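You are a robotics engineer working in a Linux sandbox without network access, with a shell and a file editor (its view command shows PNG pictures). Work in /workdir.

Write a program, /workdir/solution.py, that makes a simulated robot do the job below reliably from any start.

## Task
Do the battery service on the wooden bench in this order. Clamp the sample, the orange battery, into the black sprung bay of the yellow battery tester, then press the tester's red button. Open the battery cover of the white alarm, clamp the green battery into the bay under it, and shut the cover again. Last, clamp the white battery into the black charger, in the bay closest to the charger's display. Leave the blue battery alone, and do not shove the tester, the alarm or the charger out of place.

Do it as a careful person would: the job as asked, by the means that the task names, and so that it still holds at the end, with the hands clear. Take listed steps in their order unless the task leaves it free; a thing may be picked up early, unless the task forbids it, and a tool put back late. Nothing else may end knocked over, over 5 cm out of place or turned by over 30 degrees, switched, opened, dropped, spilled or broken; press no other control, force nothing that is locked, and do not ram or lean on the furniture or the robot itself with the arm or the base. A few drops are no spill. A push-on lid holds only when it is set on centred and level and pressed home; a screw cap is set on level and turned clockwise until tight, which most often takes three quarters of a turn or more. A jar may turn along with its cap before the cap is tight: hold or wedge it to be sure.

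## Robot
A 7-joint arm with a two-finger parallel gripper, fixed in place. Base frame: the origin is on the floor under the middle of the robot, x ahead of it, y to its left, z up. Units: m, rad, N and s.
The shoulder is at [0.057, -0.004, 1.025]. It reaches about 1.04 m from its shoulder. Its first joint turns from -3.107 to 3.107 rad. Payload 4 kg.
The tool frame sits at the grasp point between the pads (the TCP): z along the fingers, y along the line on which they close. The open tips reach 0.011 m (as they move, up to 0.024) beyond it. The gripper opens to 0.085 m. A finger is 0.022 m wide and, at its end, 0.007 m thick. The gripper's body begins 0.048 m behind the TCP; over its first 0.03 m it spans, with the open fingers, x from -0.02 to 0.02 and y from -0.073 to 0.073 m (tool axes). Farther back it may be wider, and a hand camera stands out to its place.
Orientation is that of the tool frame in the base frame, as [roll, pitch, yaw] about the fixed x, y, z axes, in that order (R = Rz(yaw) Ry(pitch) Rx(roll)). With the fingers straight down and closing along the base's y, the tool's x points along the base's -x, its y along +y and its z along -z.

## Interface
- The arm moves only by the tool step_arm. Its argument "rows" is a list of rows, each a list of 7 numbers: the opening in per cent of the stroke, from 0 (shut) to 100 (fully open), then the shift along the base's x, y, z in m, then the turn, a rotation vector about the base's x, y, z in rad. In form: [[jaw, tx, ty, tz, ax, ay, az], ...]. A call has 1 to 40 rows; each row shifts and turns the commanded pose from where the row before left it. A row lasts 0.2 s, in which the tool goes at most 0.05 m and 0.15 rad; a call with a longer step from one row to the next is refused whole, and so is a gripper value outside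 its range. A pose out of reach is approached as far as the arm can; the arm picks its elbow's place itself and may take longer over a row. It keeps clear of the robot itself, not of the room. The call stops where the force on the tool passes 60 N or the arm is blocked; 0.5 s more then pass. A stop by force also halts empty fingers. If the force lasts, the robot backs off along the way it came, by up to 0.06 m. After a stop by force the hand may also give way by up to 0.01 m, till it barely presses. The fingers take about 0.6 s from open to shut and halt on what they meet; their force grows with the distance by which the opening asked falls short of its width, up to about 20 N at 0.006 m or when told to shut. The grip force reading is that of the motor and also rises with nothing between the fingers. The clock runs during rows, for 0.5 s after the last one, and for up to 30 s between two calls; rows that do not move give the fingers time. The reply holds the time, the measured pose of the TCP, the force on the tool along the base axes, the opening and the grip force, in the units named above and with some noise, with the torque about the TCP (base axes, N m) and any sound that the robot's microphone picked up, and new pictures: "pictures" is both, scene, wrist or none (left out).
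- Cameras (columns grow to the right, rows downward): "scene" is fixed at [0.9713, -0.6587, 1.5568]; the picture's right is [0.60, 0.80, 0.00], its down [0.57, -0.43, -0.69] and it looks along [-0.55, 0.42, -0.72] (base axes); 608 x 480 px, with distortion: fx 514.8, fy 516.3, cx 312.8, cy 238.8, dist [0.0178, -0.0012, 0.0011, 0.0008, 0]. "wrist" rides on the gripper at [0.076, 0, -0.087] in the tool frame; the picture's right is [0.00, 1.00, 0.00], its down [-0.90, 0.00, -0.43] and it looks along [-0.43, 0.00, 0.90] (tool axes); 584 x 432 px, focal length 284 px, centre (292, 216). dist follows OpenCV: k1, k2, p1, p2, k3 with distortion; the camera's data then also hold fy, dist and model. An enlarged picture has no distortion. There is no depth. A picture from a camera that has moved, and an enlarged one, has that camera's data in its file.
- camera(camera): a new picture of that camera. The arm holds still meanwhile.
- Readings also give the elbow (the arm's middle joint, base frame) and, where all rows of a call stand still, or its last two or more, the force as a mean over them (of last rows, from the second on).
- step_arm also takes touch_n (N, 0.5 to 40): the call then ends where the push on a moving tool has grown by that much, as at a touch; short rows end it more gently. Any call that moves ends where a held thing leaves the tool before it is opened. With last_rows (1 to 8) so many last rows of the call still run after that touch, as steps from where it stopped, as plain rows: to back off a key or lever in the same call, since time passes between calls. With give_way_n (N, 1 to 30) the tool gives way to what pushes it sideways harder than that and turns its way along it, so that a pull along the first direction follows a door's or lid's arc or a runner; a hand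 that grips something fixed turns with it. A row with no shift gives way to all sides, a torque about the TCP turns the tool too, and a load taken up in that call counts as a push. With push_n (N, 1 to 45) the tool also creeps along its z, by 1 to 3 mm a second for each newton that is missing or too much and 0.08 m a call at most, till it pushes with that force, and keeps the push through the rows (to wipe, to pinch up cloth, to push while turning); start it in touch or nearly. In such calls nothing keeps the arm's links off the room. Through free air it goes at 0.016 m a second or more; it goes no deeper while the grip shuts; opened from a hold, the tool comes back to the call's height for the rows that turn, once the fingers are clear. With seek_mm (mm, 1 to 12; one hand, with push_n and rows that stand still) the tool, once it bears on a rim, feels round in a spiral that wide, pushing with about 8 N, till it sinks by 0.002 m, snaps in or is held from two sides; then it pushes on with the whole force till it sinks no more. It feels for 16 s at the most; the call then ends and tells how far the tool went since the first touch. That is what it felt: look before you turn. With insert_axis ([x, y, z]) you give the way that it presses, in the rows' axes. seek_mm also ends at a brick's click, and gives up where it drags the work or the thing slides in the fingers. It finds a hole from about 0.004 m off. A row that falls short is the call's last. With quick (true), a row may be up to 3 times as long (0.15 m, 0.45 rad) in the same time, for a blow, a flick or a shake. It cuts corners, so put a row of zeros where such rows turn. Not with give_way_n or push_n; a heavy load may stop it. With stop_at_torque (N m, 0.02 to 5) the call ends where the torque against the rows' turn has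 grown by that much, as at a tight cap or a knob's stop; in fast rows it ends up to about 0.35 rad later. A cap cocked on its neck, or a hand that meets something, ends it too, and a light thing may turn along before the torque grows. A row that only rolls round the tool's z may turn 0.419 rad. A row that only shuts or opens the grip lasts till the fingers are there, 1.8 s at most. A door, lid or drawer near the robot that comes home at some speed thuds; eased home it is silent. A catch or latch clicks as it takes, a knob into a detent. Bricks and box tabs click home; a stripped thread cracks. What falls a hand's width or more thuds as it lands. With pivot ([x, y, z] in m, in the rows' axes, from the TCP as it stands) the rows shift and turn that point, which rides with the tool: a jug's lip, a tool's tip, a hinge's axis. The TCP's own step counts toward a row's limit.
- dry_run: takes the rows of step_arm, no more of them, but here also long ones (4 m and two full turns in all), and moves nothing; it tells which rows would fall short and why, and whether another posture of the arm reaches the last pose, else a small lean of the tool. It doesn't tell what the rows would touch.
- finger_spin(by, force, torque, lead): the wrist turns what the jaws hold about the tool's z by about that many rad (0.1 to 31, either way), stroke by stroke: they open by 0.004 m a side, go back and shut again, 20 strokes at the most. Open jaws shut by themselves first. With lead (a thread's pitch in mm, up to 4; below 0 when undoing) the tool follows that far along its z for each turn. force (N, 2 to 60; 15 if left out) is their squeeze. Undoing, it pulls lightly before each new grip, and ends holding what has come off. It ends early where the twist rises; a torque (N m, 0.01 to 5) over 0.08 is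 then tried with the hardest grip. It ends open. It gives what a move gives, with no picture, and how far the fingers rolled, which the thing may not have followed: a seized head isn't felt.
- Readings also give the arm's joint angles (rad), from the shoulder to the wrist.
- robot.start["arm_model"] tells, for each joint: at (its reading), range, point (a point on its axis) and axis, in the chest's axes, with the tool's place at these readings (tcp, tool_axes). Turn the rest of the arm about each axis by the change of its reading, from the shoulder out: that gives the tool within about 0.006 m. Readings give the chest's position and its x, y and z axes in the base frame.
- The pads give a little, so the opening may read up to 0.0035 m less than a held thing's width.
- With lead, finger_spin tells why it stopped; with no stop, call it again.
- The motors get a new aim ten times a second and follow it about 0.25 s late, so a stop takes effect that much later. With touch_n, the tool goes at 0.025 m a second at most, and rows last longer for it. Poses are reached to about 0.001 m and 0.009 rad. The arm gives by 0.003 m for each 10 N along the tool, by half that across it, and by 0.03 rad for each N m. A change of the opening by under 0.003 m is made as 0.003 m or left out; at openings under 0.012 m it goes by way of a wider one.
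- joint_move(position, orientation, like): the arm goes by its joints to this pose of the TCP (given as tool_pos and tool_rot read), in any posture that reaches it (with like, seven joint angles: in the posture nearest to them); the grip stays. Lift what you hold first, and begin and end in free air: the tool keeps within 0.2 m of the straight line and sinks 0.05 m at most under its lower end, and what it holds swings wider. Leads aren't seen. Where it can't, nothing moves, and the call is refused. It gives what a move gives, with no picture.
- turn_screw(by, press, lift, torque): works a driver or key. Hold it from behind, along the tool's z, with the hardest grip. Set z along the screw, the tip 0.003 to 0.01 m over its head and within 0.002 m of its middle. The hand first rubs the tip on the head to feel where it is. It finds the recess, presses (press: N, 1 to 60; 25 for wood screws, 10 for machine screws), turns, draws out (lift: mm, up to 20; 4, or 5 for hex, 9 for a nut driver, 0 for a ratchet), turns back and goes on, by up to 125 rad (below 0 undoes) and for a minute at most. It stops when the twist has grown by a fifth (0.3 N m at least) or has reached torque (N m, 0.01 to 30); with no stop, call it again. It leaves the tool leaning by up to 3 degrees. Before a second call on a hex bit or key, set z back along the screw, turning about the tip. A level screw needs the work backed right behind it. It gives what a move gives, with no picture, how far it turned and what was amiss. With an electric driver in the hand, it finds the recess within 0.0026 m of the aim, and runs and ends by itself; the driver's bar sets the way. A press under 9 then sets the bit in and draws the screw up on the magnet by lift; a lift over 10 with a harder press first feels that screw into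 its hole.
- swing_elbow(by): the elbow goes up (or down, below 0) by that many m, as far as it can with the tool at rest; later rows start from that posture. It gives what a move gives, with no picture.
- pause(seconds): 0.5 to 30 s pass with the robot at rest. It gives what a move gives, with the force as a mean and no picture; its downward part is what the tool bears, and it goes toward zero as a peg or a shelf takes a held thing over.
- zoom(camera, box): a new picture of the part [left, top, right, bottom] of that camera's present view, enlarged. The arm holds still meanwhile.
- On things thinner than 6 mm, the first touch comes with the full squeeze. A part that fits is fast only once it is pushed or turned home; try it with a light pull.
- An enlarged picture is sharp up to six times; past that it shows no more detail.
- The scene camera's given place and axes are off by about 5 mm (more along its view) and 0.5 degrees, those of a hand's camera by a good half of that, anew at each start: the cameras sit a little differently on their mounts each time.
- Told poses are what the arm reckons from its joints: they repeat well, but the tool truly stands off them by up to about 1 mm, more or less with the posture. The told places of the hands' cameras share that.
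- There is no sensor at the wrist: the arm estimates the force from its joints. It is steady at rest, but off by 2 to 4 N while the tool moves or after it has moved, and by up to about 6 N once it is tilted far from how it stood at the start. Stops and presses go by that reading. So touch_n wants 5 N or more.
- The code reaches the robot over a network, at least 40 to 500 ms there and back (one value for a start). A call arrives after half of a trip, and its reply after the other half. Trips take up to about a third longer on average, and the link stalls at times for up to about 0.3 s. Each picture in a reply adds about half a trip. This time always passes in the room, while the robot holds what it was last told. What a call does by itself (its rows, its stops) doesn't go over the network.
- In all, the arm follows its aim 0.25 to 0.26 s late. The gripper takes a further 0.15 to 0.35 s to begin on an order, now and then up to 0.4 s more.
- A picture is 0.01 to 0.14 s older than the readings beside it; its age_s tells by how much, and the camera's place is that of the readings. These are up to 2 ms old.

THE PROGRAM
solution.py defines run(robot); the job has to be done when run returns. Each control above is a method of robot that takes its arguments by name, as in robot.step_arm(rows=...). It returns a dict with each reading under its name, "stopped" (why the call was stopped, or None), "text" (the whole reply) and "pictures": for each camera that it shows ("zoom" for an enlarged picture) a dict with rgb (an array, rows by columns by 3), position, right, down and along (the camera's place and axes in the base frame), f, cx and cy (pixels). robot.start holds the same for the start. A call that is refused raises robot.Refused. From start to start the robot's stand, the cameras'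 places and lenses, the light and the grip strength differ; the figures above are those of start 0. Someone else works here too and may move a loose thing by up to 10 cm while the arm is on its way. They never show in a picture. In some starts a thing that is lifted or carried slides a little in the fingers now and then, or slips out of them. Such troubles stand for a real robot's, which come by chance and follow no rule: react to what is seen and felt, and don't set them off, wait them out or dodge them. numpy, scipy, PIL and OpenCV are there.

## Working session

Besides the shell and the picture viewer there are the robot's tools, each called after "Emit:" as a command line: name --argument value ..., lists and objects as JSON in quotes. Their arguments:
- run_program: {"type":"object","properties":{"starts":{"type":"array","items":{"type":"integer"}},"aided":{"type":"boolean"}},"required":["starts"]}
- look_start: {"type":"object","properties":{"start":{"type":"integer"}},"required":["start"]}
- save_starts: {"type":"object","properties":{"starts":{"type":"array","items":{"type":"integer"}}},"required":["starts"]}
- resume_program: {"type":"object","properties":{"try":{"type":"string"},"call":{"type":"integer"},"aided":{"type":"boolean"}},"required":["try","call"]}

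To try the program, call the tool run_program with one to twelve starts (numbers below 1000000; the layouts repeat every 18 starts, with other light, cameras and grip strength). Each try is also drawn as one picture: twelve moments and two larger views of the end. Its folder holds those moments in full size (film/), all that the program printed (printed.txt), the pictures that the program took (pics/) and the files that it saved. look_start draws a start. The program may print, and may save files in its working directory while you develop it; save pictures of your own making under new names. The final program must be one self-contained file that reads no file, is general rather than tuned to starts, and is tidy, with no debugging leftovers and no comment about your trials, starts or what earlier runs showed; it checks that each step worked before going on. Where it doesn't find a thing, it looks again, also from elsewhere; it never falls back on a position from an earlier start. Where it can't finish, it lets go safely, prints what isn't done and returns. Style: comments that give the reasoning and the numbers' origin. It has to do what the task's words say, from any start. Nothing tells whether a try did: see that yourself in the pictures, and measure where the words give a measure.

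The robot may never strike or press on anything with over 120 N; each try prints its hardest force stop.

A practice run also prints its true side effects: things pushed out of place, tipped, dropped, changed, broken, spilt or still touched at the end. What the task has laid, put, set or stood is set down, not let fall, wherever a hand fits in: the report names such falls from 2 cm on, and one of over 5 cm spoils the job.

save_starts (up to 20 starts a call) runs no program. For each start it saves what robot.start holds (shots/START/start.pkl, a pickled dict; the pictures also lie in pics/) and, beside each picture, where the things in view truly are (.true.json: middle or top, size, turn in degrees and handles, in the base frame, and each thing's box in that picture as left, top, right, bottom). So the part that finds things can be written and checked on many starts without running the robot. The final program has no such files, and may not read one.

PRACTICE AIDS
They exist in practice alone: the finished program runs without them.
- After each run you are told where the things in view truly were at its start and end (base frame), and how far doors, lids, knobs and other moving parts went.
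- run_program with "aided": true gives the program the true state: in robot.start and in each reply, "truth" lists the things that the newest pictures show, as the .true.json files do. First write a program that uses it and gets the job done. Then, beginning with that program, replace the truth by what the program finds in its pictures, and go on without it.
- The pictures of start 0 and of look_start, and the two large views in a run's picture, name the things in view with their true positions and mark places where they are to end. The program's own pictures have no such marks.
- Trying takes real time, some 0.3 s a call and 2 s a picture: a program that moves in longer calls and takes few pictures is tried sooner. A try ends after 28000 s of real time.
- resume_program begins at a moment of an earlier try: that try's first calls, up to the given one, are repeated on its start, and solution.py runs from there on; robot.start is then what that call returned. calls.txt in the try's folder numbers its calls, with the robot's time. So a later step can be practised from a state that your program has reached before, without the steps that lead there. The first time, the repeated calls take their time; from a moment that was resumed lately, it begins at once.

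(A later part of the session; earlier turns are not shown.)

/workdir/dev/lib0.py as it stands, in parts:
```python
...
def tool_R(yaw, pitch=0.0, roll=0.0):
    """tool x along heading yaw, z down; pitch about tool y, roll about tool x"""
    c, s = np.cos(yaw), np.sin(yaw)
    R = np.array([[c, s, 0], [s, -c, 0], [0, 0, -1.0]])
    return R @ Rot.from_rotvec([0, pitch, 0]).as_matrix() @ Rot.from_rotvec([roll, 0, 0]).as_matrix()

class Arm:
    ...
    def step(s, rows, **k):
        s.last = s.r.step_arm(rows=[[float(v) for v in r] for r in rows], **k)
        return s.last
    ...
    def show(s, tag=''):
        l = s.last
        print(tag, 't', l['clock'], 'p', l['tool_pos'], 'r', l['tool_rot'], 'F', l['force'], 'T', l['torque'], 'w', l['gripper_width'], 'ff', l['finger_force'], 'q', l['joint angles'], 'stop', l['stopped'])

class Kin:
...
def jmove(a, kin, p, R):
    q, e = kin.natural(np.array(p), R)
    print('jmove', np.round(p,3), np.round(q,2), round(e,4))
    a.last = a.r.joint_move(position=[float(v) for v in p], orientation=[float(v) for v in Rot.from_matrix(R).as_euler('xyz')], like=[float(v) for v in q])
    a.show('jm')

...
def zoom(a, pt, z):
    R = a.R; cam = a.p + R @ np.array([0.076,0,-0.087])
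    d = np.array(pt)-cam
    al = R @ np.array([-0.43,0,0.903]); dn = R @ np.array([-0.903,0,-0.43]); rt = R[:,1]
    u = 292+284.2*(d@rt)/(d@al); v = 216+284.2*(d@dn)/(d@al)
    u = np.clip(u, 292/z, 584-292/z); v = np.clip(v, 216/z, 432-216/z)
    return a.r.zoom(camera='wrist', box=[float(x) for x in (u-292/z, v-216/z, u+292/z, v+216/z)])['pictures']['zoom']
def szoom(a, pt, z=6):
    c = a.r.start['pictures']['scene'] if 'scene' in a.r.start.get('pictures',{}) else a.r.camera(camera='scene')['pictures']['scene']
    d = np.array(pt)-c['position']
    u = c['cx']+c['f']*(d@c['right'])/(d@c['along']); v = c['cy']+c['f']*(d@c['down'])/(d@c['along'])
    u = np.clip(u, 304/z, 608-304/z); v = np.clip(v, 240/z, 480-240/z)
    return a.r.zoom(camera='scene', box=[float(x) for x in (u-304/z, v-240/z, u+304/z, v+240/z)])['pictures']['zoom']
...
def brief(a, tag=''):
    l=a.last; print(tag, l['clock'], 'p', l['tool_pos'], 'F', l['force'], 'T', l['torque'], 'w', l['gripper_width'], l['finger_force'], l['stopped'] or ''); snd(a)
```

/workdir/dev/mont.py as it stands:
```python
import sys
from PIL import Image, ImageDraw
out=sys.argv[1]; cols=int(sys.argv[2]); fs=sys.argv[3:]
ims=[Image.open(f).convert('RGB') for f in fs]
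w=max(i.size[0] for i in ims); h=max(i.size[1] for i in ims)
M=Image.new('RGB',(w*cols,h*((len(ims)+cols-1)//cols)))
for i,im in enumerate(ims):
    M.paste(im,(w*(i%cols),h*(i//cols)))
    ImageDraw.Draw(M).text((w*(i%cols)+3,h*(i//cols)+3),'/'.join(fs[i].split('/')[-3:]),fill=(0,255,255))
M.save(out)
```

View /tmp/a.png

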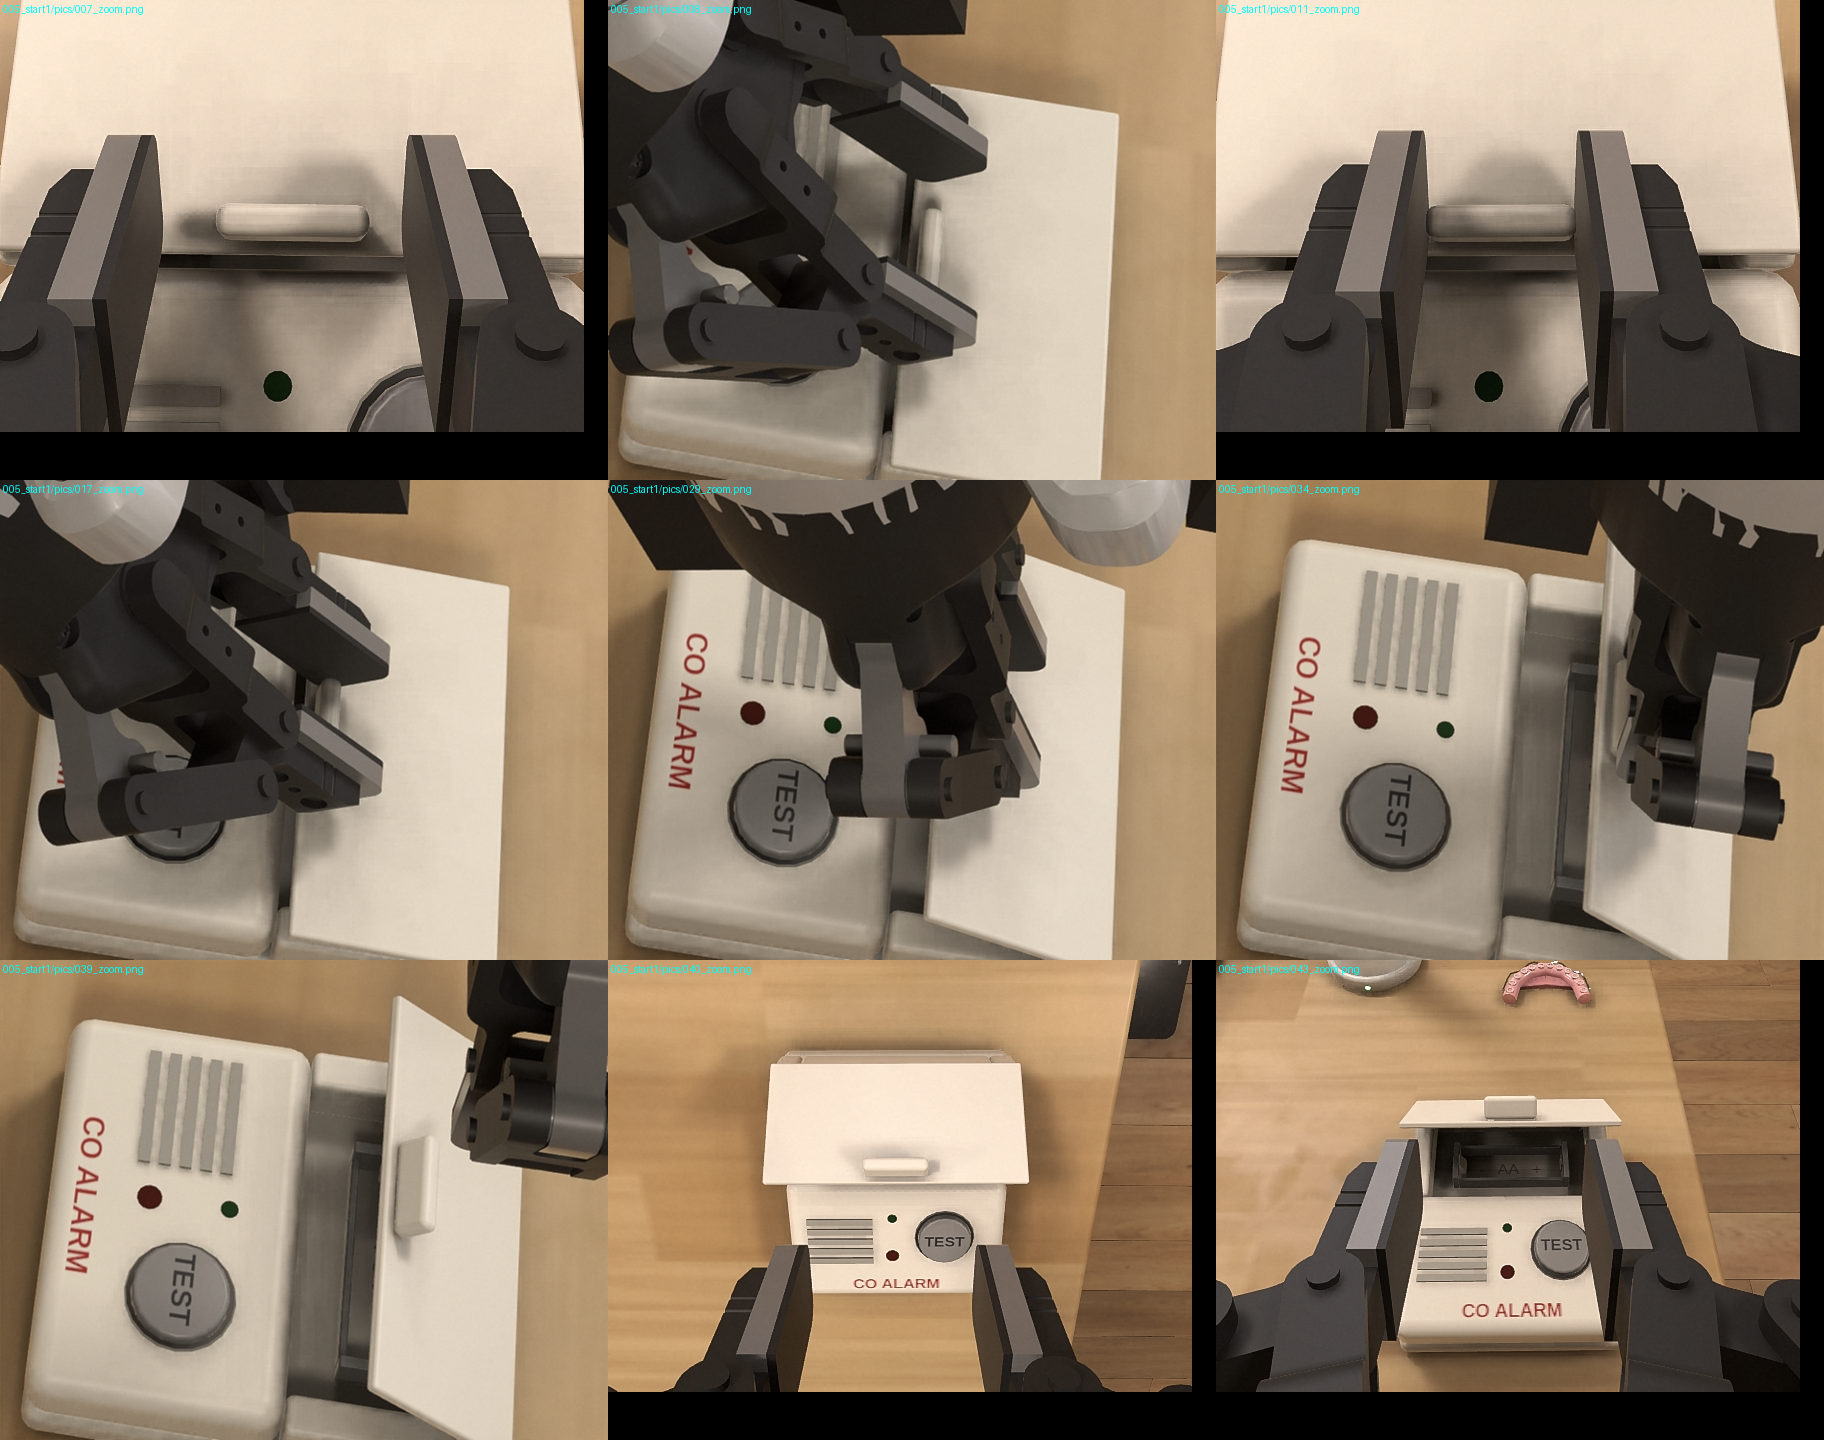

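```bash
cd /workdir; cat >> dev/lib0.py <<'EOF'

def rx(a): return Rot.from_rotvec([a,0,0]).as_matrix()
def ry(a): return Rot.from_rotvec([0,a,0]).as_matrix()
def rz(a): return Rot.from_rotvec([0,0,a]).as_matrix()
DOWN = np.diag([1.,-1,-1]); TIP=0.0245; D=np.radians
class Arm2(Arm):
    def __init__(s, robot):
        super().__init__(robot); s.cp=s.p; s.cR=s.R
    def sync(s): s.cp=s.p; s.cR=s.R
    def path(s, poses, jaw=None, dl=0.03, da=0.12, **k):
        if jaw is not None: s.jaw=jaw
        rows=[]
        for p,R in poses:
            R = s.cR if R is None else R
            d=np.array(p)-s.cp; rv=Rot.from_matrix(R@s.cR.T).as_rotvec()
            n=int(max(1,np.ceil(np.linalg.norm(d)/dl),np.ceil(np.linalg.norm(rv)/da)))
            rows+=[[s.jaw,*(d/n),*(rv/n)]]*n; s.cp=np.array(p,float); s.cR=R
        while rows:
            s.step(rows[:40],**k); rows=rows[40:]
            if s.last['stopped'] or 'out of reach' in s.last['text']: 
                print('STOP', s.last['text']); s.sync(); break
    def to(s,p,R=None,**k): s.path([(p,R)],**k)
    def tip(s,t,R,**k): s.to(np.array(t)-TIP*R[:,2],R,**k)
    def lean(s, t, Rf, axis_sign):
        for th in np.arange(0,40,1.0):
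            R=Rf(D(th)); w=np.array(t)-0.334*R[:,2]
            if np.linalg.norm(w-[0.06,0,1.025])<0.722: return D(th)
EOF
cat dev/lib0.py > solution.py; cat >> solution.py <<'EOF'

def pick(a, bat, yaw):
    R = tool_R(yaw)
    a.to([*a.cp[:2],0.97]); a.to([*bat[:2],0.97], tool_R(D(-45)), jaw=36); a.tip(bat+[0,0,0.04],R)
    a.tip(bat-[0,0,0.0042],R); a.to(a.cp,jaw=0); brief(a,'grip'); zoom(a,bat,3)
    a.to(a.cp+[0,0,0.045]); a.to(a.cp, tool_R(D(-45)))
    return R.T@(bat-(bat-[0,0,0.0042]-TIP*R[:,2]))
def insert(a, bay, yaw, inhand, roll, tilt=D(10)):
    B = rz(yaw)
    R = B@rx(roll)@ry(tilt)@DOWN
    def at(x,z): return bay+B@[x,0,z]-R@inhand
    a.to(at(-0.002,0.045),R); zoom(a,bay+[0,0,0.02],2)
    a.to(at(-0.002,0.024),R); zoom(a,bay+[0,0,0.01],2); szoom(a,bay); brief(a,'hover'); f0=a.last['force'][2]
    for z in np.arange(0.023,0.008,-0.001):
        a.to(at(-0.002,z),R); brief(a,f'down {z:.3f}')
        if a.last['force'][2]-f0>5: break
    z=(a.p+R@inhand-bay)[2]; print('touch at',z)
    a.to(at(-0.002,z+0.001),R); brief(a); zoom(a,bay+[0,0,0.01],3); szoom(a,bay)
    a.to(at(0.0005,z+0.001),R,dl=0.001); brief(a,'slid'); zoom(a,bay+[0,0,0.01],3)
    a.to(a.cp,jaw=22); brief(a,'open');  szoom(a,bay)
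    a.to(a.cp-0.03*R[:,2]); zoom(a,bay+[0,0,0.01],3); szoom(a,bay)
    R = B@rx(roll)@DOWN
    def top(z): return bay+B@[-0.008,0,z]-0.00715*R[:,2]+ (B@rx(roll)@[0,0.002*(roll>0.1),0])
    a.tip(top(0.03),R,jaw=0); a.tip(top(0.018),R); brief(a); f0=a.last['force'][2]
    for z in np.arange(0.016,-0.01,-0.002):
        a.tip(top(z),R); brief(a,f'press {z:.3f} {(a.p+(TIP+0.00715)*R[:,2]-bay)[2]:.4f}')
        if a.last['force'][2]-f0>22: break
    szoom(a,bay)
    a.tip(top(0.06),R); a.to(a.cp,jaw=60); zoom(a,bay+[0,0,0.01],2); szoom(a,bay)

def run(robot):
    a = Arm2(robot); kin = Kin(robot.start)
    jmove(a, kin, [0.42,-0.35,1.05], tool_R(D(-45))); a.sync()
    bay=np.array([0.457,-0.5207,0.862]); B=rz(D(-135))
    W=lambda x,y,z: bay+B@[x,y,z]
    P=W(0,0.0297,0.018); u=-B[:,0]
    def arc(r,ang,off=0):   # point on the cover: r from hinge, off above hinge plane
        return P+B@rx(-ang)@[0,-r,off]
    R=tool_R(D(-45),D(50))
    tcp=arc(0.0467,0,0.006)-TIP*R[:,2]+0.011*R[:,0]
    a.to(tcp+[0,0,0.03],R,jaw=42); a.to(tcp); a.to(tcp,jaw=0); brief(a,'tab')
    a.path([(P+Rot.from_rotvec(u*D(t)).apply(tcp-P), Rot.from_rotvec(u*D(t)).as_matrix()@R) for t in np.arange(2.5,50.1,2.5)]); brief(a,'50'); a.show()
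    a.to(a.cp,jaw=42); a.to(a.cp+[0,0,0.02]); szoom(a,bay)
    R=tool_R(D(-45),D(50))
    cor=lambda ang: arc(0.043,ang,0.0)-TIP*R[:,2]-0.011*R[:,0]
    a.to(cor(D(37))-0.035*R[:,2]+[0,0,0.03],R); zoom(a,bay,2)
    a.to(cor(D(37))-0.035*R[:,2],jaw=0); a.to(cor(D(37))); szoom(a,bay)
    a.path([(cor(D(t)),R) for t in np.arange(40,90.1,5)]); brief(a,'90'); szoom(a,bay)
    for t in (95,100,103,106):
        a.to(cor(D(t))); brief(a,str(t))
    szoom(a,bay)
    a.to(a.cp-0.04*R[:,2]); a.to(W(0,-0.03,0.09),tool_R(D(-45),D(25.5)),jaw=100); zoom(a,bay,2); zoom(a,bay,3.5)
    ih=pick(a,np.array([0.364,-0.3288,0.8572]),D(45))
    a.to(W(0,-0.02,0.085),tool_R(D(-135)))
    insert(a,bay,D(-135),ih,D(5))
    # close
    R=tool_R(D(-45),D(10))
    a.to(a.cp+[0,0,0.04]); 
    low=lambda pt: pt-TIP*R[:,2]+0.011*R[:,0]
    a.to(low(arc(0.052,D(105),0.004))+[0,0,0.03],R,jaw=42); a.show()
    edge=lambda ang: low(arc(0.052,ang,0.004)+0.009*R[:,2])
    a.to(edge(D(115))+[0,0,0.02]); a.to(edge(D(115))); a.show(); szoom(a,bay)
    a.path([(edge(D(t)),R) for t in np.arange(110,79,-5)]); brief(a,'80'); szoom(a,bay)
    a.path([(low(arc(0.043,D(t),0.004)),R) for t in np.arange(75,9,-5)]); brief(a,'10'); szoom(a,bay)
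    for t in (7,5,3,1,-1,-3,-5,-7):
        a.to(low(arc(0.043,D(t),0.004))); brief(a,f'shut {t}')
        if a.last['force'][2]>15: break
    a.to(a.cp+[0,0,0.07],jaw=42); zoom(a,bay,2)
    ih=pick(a,np.array([0.442,-0.1947,0.8572]),D(-135))
    bay=np.array([0.7495,-0.4457,0.870])
    insert(a,bay,D(-135),ih,D(24)); a.show()
EOF
```

```text
(no output)
```

Emit:
run_program --starts '[0]' --aided true

```text
start 0: the program ran to its end; ended at 151 s after 155 calls; force stops 0; side effects: none; picture: runs/006_start0/film.png
truly, at the start (base frame, m): rechargeable battery middle [0.519, -0.273, 0.857], turned 135.0 degrees; battery tester bay top [0.553, -0.072, 0.866], turned 45.0 degrees; battery tester test button middle [0.598, -0.081, 0.868], slid to -0.0 (shut 0.0, open 0.002); alarm battery cover middle [0.458, -0.522, 0.882], turned to -0.0 degrees (shut 0.0, open 105.0); rechargeable battery middle [0.364, -0.329, 0.857], turned -45.0 degrees; alarm battery bay top [0.457, -0.521, 0.862], turned -135.0 degrees; rechargeable battery middle [0.442, -0.195, 0.857], turned 135.0 degrees; charger front bay top [0.749, -0.446, 0.87], turned -135.0 degrees; battery tester middle [0.567, -0.087, 0.863], turned 45.0 degrees; blusher brush middle [0.714, -0.134, 0.863], turned 50.0 degrees; rechargeable battery middle [0.35, -0.244, 0.857], turned 135.0 degrees
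truly, at the end (base frame, m): battery tester bay top [0.553, -0.072, 0.866], turned 45.0 degrees; battery tester test button middle [0.598, -0.081, 0.868], slid to -0.0 (shut 0.0, open 0.002); alarm battery cover middle [0.456, -0.522, 0.884], turned to 4.8 degrees (shut 0.0, open 105.0); alarm battery bay top [0.454, -0.52, 0.862], turned -134.0 degrees; rechargeable battery middle [0.75, -0.446, 0.884], turned 135.0 degrees; charger front bay top [0.746, -0.443, 0.87], turned -131.0 degrees; charger front bay spring middle [0.763, -0.424, 0.876], slid to 0.0003 (shut 0.0, open 0.002); charger rear bay spring middle [0.789, -0.447, 0.876], slid to -0.0 (shut 0.0, open 0.002); battery charger middle [0.75, -0.446, 0.865], turned -131.0 degrees; electric toothbrush middle [0.657, -0.58, 0.937], turned -135.0 degrees; brush washer ribbed disc middle [0.877, -0.333, 0.894], turned to -0.0 degrees (shut 0.0, open 360.0); battery charger cord middle [0.869, -0.525, 0.861]; brush washer middle [0.868, -0.324, 0.898], turned -135.0 degrees; toothbrush head middle [0.656, -0.578, 1.05], turned -135.0 degrees; toothbrush charger middle [0.657, -0.58, 0.866], turned -135.0 degrees; battery charger plug middle [0.939, -0.564, 0.921], turned -135.0 degrees
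truly, parts that move: battery tester test button slides from 0 (shut) to 2 (open) mm: -0 at the start, -0 to -0 on the way, -0 at the end; alarm battery cover turns from 0 (shut) to 105 (open) degrees: -0 at the start, -0 to 105 on the way, 4.8 at the end; alarm test button slides from 0 (shut) to 2 (open) mm: -0 at the start, -0 to -0 on the way, -0 at the end; alarm battery bay spring slides from 0 (shut) to 2 (open) mm: -0 at the start, -0 to 1.9 on the way, 1.5 at the end; brush washer ribbed disc turns from 0 (shut) to 360 (open) degrees: -0 at the start, -0 to -0 on the way, -0 at the end; charger front bay spring slides from 0 (shut) to 2 (open) mm: -0 at the start, -0 to 1.4 on the way, 0.3 at the end; charger rear bay spring slides from 0 (shut) to 2 (open) mm: -0 at the start, -0 to -0 on the way, -0 at the end
14 127.1 p [0.7419, -0.4419, 0.9015] F [-0.2, -1.4, 2.4] T [0.17, -0.06, 0.18] w 0.014 19.4 
down 0.013 127.8 p [0.7419, -0.4419, 0.9015] F [-0.6, -0.8, 3.1] T [0.18, -0.05, 0.14] w 0.014 19.5 
down 0.012 128.6 p [0.7419, -0.4419, 0.9015] F [-0.7, -0.6, 4.1] T [0.15, -0.01, 0.14] w 0.014 19.6 
down 0.011 129.4 p [0.7419, -0.4419, 0.9015] F [-0.9, -0.7, 5.1] T [0.2, 0.01, 0.16] w 0.014 19.6 
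down 0.010 130.3 p [0.7419, -0.4419, 0.9015] F [-1.2, -0.5, 6.3] T [0.24, 0.07, 0.16] w 0.014 20.1 
touch at 0.013236767016864937
 131.1 p [0.7419, -0.4419, 0.9015] F [-0.1, -1.0, 2.4] T [0.15, -0.06, 0.17] w 0.014 19.8 
slid 132.5 p [0.7412, -0.4424, 0.9015] F [0.2, 0.0, 2.2] T [0.29, -0.08, 0.22] w 0.014 19.8 
open 134.1 p [0.7403, -0.444, 0.9027] F [0.7, 0.0, 3.1] T [0.05, -0.03, 0.1] w 0.0185 0.1 
     TEXT ['mean force: [0.77, -0.2, 2.91]']
 137.8 p [0.7468, -0.4331, 0.9162] F [-1.2, 0.8, 2.2] T [0.06, 0.05, 0.02] w 0.0 16.0 
press 0.016 0.0173 138.5 p [0.7468, -0.4331, 0.9162] F [-2.1, 1.1, 4.9] T [0.1, 0.03, 0.03] w 0.0 16.6 
press 0.014 0.0172 139.3 p [0.7469, -0.4332, 0.9161] F [-2.6, 1.6, 6.6] T [0.08, 0.02, 0.03] w 0.0 16.3 
press 0.012 0.0169 140.1 p [0.7472, -0.4333, 0.9158] F [-3.0, 1.6, 8.0] T [0.08, -0.01, 0.03] w 0.0 16.4 
press 0.010 0.0164 140.9 p [0.7475, -0.4335, 0.9153] F [-3.5, 1.4, 8.6] T [0.13, -0.1, 0.08] w 0.0 16.2 
press 0.008 0.0151 141.7 p [0.7475, -0.4334, 0.914] F [-1.6, 1.0, 8.6] T [-0.04, -0.02, 0.01] w 0.0 16.4 
press 0.006 0.0148 142.5 p [0.7476, -0.4335, 0.9137] F [-1.9, 2.0, 10.1] T [-0.01, 0.0, 0.03] w 0.0 16.3 
press 0.004 0.0147 143.2 p [0.7476, -0.4335, 0.9136] F [-3.1, 2.6, 11.9] T [-0.02, -0.04, 0.04] w 0.0 15.9 
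press 0.002 0.0147 144.0 p [0.7476, -0.4335, 0.9136] F [-3.7, 2.8, 13.7] T [0.02, -0.02, 0.02] w 0.0 15.8 
press 0.000 0.0146 144.8 p [0.7476, -0.4336, 0.9135] F [-4.5, 3.6, 15.6] T [-0.01, -0.02, 0.01] w 0.0 16.7 
press -0.002 0.0146 145.6 p [0.7477, -0.4336, 0.9135] F [-5.1, 3.5, 17.5] T [0.06, -0.02, 0.05] w 0.0 16.5 
press -0.004 0.0146 146.4 p [0.748, -0.4338, 0.9135] F [-5.8, 3.9, 19.3] T [0.03, -0.03, 0.08] w 0.0 16.8 
press -0.006 0.0146 147.2 p [0.748, -0.4338, 0.9135] F [-5.6, 3.6, 20.6] T [0.0, -0.07, 0.09] w 0.0 16.2 
press -0.008 0.0144 148.0 p [0.7481, -0.4338, 0.9133] F [-6.4, 4.0, 22.6] T [0.0, -0.07, 0.11] w 0.0 16.1 
 t 150.7 p [0.7469, -0.4337, 0.9569] r [-2.724, 0.002, -2.353] F [-0.8, 0.2, -1.2] T [0.1, -0.16, -0.03] w 0.0515 ff 0.0 q [-0.424, 1.124, 0.614, 0.382, -0.494, 1.285, -1.716] stop None
```

```bash
cd /workdir; grep -v TEXT runs/006_start0/printed.txt | head -85 | cut -c1-190; ls runs/006_start0/pics/*zoom.png | wc -l; python3 dev/mont.py /tmp/a.png 4 $(ls runs/006_start0/pics/*zoom.png | sed -n '3p;5,7p;11,14p;16,19p');  python3 dev/mont.py /tmp/b.png 4 $(ls runs/006_start0/pics/*zoom.png | sed -n '20,23p;27,28p;30,35p')
```

```text
jmove [ 0.42 -0.35  1.05] [-0.77  0.47 -0.    1.23 -0.    1.44 -0.01] 0.0
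jm t 8.3 p [0.42, -0.3503, 1.0504] r [-3.138, 0.0, -0.787] F [1.4, -0.2, 0.1] T [0.26, 0.26, 0.09] w 0.0853 ff 0.0 q [-0.782, 0.471, -0.009, 1.229, 0.0, 1.443, -0.014] stop None
tab 12.8 p [0.4367, -0.5, 0.9097] F [0.5, 0.9, 0.6] T [0.04, -0.07, 0.14] w 0.024 19.8 
50 17.4 p [0.468, -0.5313, 0.9436] F [0.7, 2.0, -0.9] T [-0.43, 0.13, 0.2] w 0.024 20.3 
 t 17.4 p [0.468, -0.5313, 0.9436] r [3.138, 0.002, -0.786] F [0.7, 2.0, -0.9] T [-0.43, 0.13, 0.2] w 0.024 ff 20.3 q [-0.895, 1.005, 0.086, 0.553, -0.07, 1.583, 0.155] stop None
90 27.4 p [0.4599, -0.524, 0.93] F [0.4, 0.6, 0.2] T [-0.03, 0.19, -0.03] w 0.0 14.4 
95 28.3 p [0.4634, -0.5261, 0.9302] F [-0.4, 0.7, 0.1] T [0.01, 0.05, 0.22] w 0.0 10.4 
100 29.1 p [0.4652, -0.5287, 0.9292] F [-0.7, 1.1, -0.8] T [-0.17, -0.02, 0.24] w 0.0 14.4 
103 29.9 p [0.467, -0.5303, 0.929] F [-0.9, 0.8, -0.6] T [-0.16, -0.05, 0.2] w 0.0 14.7 
106 30.6 p [0.4681, -0.532, 0.9277] F [0.3, 1.1, -0.7] T [-0.17, 0.16, 0.09] w 0.0 14.2 
grip 42.1 p [0.3637, -0.3287, 0.8763] F [-0.2, 0.2, 0.1] T [0.13, -0.02, 0.12] w 0.0145 19.9 
hover 52.2 p [0.4544, -0.5204, 0.9044] F [1.3, -1.5, -2.0] T [0.46, 0.24, 0.27] w 0.014 20.2 
down 0.023 53.2 p [0.4541, -0.5204, 0.9031] F [0.9, -1.7, -1.3] T [0.35, 0.21, 0.21] w 0.014 19.9 
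down 0.022 54.0 p [0.4544, -0.5204, 0.9019] F [1.3, -1.3, -1.2] T [0.09, 0.3, 0.05] w 0.014 19.3 
down 0.021 54.7 p [0.4542, -0.5204, 0.9008] F [0.9, -1.4, -1.6] T [0.08, 0.2, 0.09] w 0.014 19.5 
down 0.020 55.5 p [0.4542, -0.5204, 0.9009] F [0.9, -1.4, -1.5] T [0.09, 0.19, 0.11] w 0.014 19.8 
down 0.019 56.3 p [0.4541, -0.5202, 0.8994] F [1.2, -1.4, -1.0] T [0.19, 0.05, 0.04] w 0.014 20.2 
down 0.018 57.1 p [0.4543, -0.5204, 0.8981] F [1.4, -1.4, -1.2] T [0.11, 0.08, 0.09] w 0.014 19.7 
down 0.017 57.9 p [0.4542, -0.5204, 0.897] F [2.2, -1.3, -1.7] T [0.06, 0.38, 0.21] w 0.014 20.3 
down 0.016 58.7 p [0.4544, -0.5204, 0.8962] F [1.1, -0.6, 0.8] T [0.13, 0.34, 0.14] w 0.014 19.5 
down 0.015 59.5 p [0.4544, -0.5204, 0.8962] F [1.3, -0.9, 1.1] T [0.1, 0.33, 0.15] w 0.014 19.9 
down 0.014 60.2 p [0.4544, -0.5204, 0.896] F [1.3, -1.0, 2.4] T [0.17, 0.36, 0.13] w 0.014 20.0 
down 0.013 61.0 p [0.4544, -0.5205, 0.8958] F [1.3, -0.6, 3.8] T [0.19, 0.4, 0.11] w 0.014 19.7 
touch at 0.013884476677534785
 61.8 p [0.4544, -0.5205, 0.8957] F [1.3, -1.3, 1.6] T [0.17, 0.31, 0.13] w 0.014 20.3 
slid 63.2 p [0.4531, -0.5217, 0.8962] F [2.0, 0.3, 2.0] T [0.01, 0.2, 0.23] w 0.014 20.0 
open 64.8 p [0.4525, -0.5229, 0.8963] F [2.5, -0.1, 2.6] T [-0.03, 0.23, 0.22] w 0.0187 0.1 
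 67.8 p [0.4601, -0.5133, 0.9097] F [0.2, 0.8, -0.3] T [0.08, 0.03, 0.24] w 0.0 16.0 
press 0.016 0.0159 68.6 p [0.4601, -0.5133, 0.9094] F [0.4, 0.7, 2.6] T [0.21, 0.05, 0.15] w 0.0 16.1 
press 0.014 0.0156 69.4 p [0.4605, -0.5135, 0.9091] F [0.0, 0.9, 4.6] T [0.26, 0.06, 0.17] w 0.0 16.6 
press 0.012 0.0142 70.2 p [0.4607, -0.5135, 0.9077] F [-0.6, 0.9, 4.5] T [0.27, -0.01, 0.14] w 0.0 16.3 
press 0.010 0.0127 71.0 p [0.4608, -0.5134, 0.9062] F [0.6, 0.5, 5.4] T [0.08, 0.14, 0.15] w 0.0 16.4 
press 0.008 0.0105 71.8 p [0.4611, -0.5129, 0.904] F [1.0, -0.4, 4.6] T [-0.04, -0.08, 0.14] w 0.0 15.9 
press 0.006 0.0077 72.5 p [0.4612, -0.5128, 0.9012] F [0.7, 0.3, 3.5] T [0.06, 0.07, 0.19] w 0.0 15.9 
press 0.004 0.0075 73.3 p [0.4613, -0.5129, 0.901] F [-0.7, 2.0, 5.6] T [0.02, 0.15, 0.18] w 0.0 16.2 
press 0.002 0.0068 74.1 p [0.4614, -0.5129, 0.9003] F [-0.3, 1.8, 7.5] T [0.02, 0.14, 0.19] w 0.0 16.4 
press 0.000 0.0065 74.9 p [0.4615, -0.513, 0.9] F [-1.1, 2.3, 9.0] T [0.11, 0.09, 0.18] w 0.0 16.2 
press -0.002 0.0064 75.7 p [0.4615, -0.5131, 0.8999] F [-1.6, 3.1, 11.8] T [0.14, 0.1, 0.18] w 0.0 16.4 
press -0.004 0.0064 76.5 p [0.4616, -0.5133, 0.8999] F [-1.8, 3.6, 14.3] T [0.17, 0.1, 0.16] w 0.0 16.4 
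press -0.006 0.0062 77.3 p [0.4622, -0.5139, 0.8997] F [-1.0, 3.6, 16.5] T [0.1, 0.15, 0.21] w 0.0 16.1 
press -0.008 0.0061 78.0 p [0.4627, -0.5144, 0.8996] F [-0.1, 3.0, 18.8] T [0.06, 0.22, 0.2] w 0.0 16.9 
 t 85.4 p [0.4937, -0.5597, 0.9827] r [3.136, -0.173, -0.78] F [-1.0, 0.2, -0.9] T [-0.01, 0.01, 0.27] w 0.0355 ff 0.0 q [-0.852, 0.946, 0.269, 0.579, -0.251, 1.463, 0.218] stop None
 t 87.2 p [0.5006, -0.5665, 0.9408] r [3.138, -0.174, -0.782] F [1.4, 0.4, -0.2] T [-0.15, 0.48, 0.18] w 0.0355 ff 0.0 q [-0.846, 0.983, 0.264, 0.635, -0.253, 1.37, 0.223] stop None
80 89.3 p [0.4792, -0.5443, 0.9472] F [0.3, 0.3, -0.3] T [0.12, 0.12, 0.1] w 0.0355 0.0 
10 92.8 p [0.4526, -0.5181, 0.9156] F [0.7, 1.5, 0.5] T [-0.03, 0.1, 0.22] w 0.0355 0.0 
shut 7 93.7 p [0.4516, -0.5174, 0.9137] F [0.4, 0.9, 0.3] T [-0.19, 0.01, 0.11] w 0.0355 0.0 
shut 5 94.5 p [0.4517, -0.5179, 0.9114] F [0.7, 1.1, 0.3] T [-0.23, 0.1, 0.28] w 0.0355 0.0 
shut 3 95.3 p [0.4511, -0.5172, 0.9106] F [1.0, 0.5, 0.1] T [-0.05, 0.12, 0.05] w 0.0355 0.2 
shut 1 96.1 p [0.451, -0.5172, 0.9103] F [0.6, 0.9, 1.0] T [-0.05, 0.08, 0.07] w 0.0355 0.2 
shut -1 96.9 p [0.4509, -0.5173, 0.9099] F [0.3, 1.7, 4.0] T [0.0, 0.14, 0.08] w 0.0355 0.1 
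shut -3 97.6 p [0.4509, -0.5173, 0.9098] F [-0.1, 2.1, 5.7] T [0.02, 0.15, 0.09] w 0.0355 0.5 
shut -5 98.4 p [0.4509, -0.5173, 0.9096] F [-0.4, 2.6, 7.0] T [0.02, 0.17, 0.07] w 0.0355 0.5 
shut -7 99.2 p [0.451, -0.5174, 0.9095] F [-0.6, 3.0, 8.1] T [0.03, 0.19, 0.08] w 0.0355 0.6 
grip 109.9 p [0.441, -0.1958, 0.8749] F [0.6, 0.7, 0.3] T [-0.1, 0.15, 0.11] w 0.0145 19.9 
hover 119.0 p [0.7431, -0.4417, 0.9119] F [0.0, 0.6, 0.1] T [-0.1, 0.1, 0.0] w 0.014 20.0 
down 0.023 120.0 p [0.7424, -0.4418, 0.909] F [-0.4, -0.2, -0.4] T [0.09, 0.01, 0.23] w 0.014 19.8 
down 0.022 120.8 p [0.7422, -0.4421, 0.9076] F [0.2, 0.1, 0.2] T [0.01, -0.04, 0.16] w 0.014 19.9 
down 0.021 121.6 p [0.7422, -0.442, 0.9073] F [0.1, 0.1, 0.3] T [0.01, -0.02, 0.16] w 0.014 19.8 
down 0.020 122.3 p [0.7422, -0.442, 0.9062] F [0.0, 0.4, -0.1] T [0.01, -0.09, 0.15] w 0.014 19.9 
down 0.019 123.1 p [0.7421, -0.4424, 0.9051] F [0.6, -0.7, -0.1] T [-0.01, -0.01, 0.33] w 0.014 20.0 
down 0.018 123.9 p [0.7423, -0.4423, 0.9036] F [0.8, -0.7, -0.2] T [0.11, 0.1, 0.04] w 0.014 20.0 
down 0.017 124.7 p [0.7424, -0.4424, 0.9035] F [0.5, -0.1, -0.1] T [0.1, 0.16, 0.03] w 0.014 19.7 
down 0.016 125.5 p [0.7424, -0.4423, 0.9027] F [-0.5, 0.5, 0.2] T [-0.21, 0.01, 0.09] w 0.014 19.7 
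down 0.015 126.3 p [0.7425, -0.4423, 0.9024] F [-0.4, 0.2, 1.6] T [-0.19, 0.03, 0.04] w 0.014 20.2 
down 0.014 127.1 p [0.7419, -0.4419, 0.9015] F [-0.2, -1.4, 2.4] T [0.17, -0.06, 0.18] w 0.014 19.4 
down 0.013 127.8 p [0.7419, -0.4419, 0.9015] F [-0.6, -0.8, 3.1] T [0.18, -0.05, 0.14] w 0.014 19.5 
down 0.012 128.6 p [0.7419, -0.4419, 0.9015] F [-0.7, -0.6, 4.1] T [0.15, -0.01, 0.14] w 0.014 19.6 
down 0.011 129.4 p [0.7419, -0.4419, 0.9015] F [-0.9, -0.7, 5.1] T [0.2, 0.01, 0.16] w 0.014 19.6 
down 0.010 130.3 p [0.7419, -0.4419, 0.9015] F [-1.2, -0.5, 6.3] T [0.24, 0.07, 0.16] w 0.014 20.1 
touch at 0.013236767016864937
 131.1 p [0.7419, -0.4419, 0.9015] F [-0.1, -1.0, 2.4] T [0.15, -0.06, 0.17] w 0.014 19.8 
slid 132.5 p [0.7412, -0.4424, 0.9015] F [0.2, 0.0, 2.2] T [0.29, -0.08, 0.22] w 0.014 19.8 
open 134.1 p [0.7403, -0.444, 0.9027] F [0.7, 0.0, 3.1] T [0.05, -0.03, 0.1] w 0.0185 0.1 
 137.8 p [0.7468, -0.4331, 0.9162] F [-1.2, 0.8, 2.2] T [0.06, 0.05, 0.02] w 0.0 16.0 
press 0.016 0.0173 138.5 p [0.7468, -0.4331, 0.9162] F [-2.1, 1.1, 4.9] T [0.1, 0.03, 0.03] w 0.0 16.6 
press 0.014 0.0172 139.3 p [0.7469, -0.4332, 0.9161] F [-2.6, 1.6, 6.6] T [0.08, 0.02, 0.03] w 0.0 16.3 
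press 0.012 0.0169 140.1 p [0.7472, -0.4333, 0.9158] F [-3.0, 1.6, 8.0] T [0.08, -0.01, 0.03] w 0.0 16.4 
press 0.010 0.0164 140.9 p [0.7475, -0.4335, 0.9153] F [-3.5, 1.4, 8.6] T [0.13, -0.1, 0.08] w 0.0 16.2 
press 0.008 0.0151 141.7 p [0.7475, -0.4334, 0.914] F [-1.6, 1.0, 8.6] T [-0.04, -0.02, 0.01] w 0.0 16.4 
press 0.006 0.0148 142.5 p [0.7476, -0.4335, 0.9137] F [-1.9, 2.0, 10.1] T [-0.01, 0.0, 0.03] w 0.0 16.3 
press 0.004 0.0147 143.2 p [0.7476, -0.4335, 0.9136] F [-3.1, 2.6, 11.9] T [-0.02, -0.04, 0.04] w 0.0 15.9 
press 0.002 0.0147 144.0 p [0.7476, -0.4335, 0.9136] F [-3.7, 2.8, 13.7] T [0.02, -0.02, 0.02] w 0.0 15.8 
press 0.000 0.0146 144.8 p [0.7476, -0.4336, 0.9135] F [-4.5, 3.6, 15.6] T [-0.01, -0.02, 0.01] w 0.0 16.7 
press -0.002 0.0146 145.6 p [0.7477, -0.4336, 0.9135] F [-5.1, 3.5, 17.5] T [0.06, -0.02, 0.05] w 0.0 16.5 
press -0.004 0.0146 146.4 p [0.748, -0.4338, 0.9135] F [-5.8, 3.9, 19.3] T [0.03, -0.03, 0.08] w 0.0 16.8 
37
```

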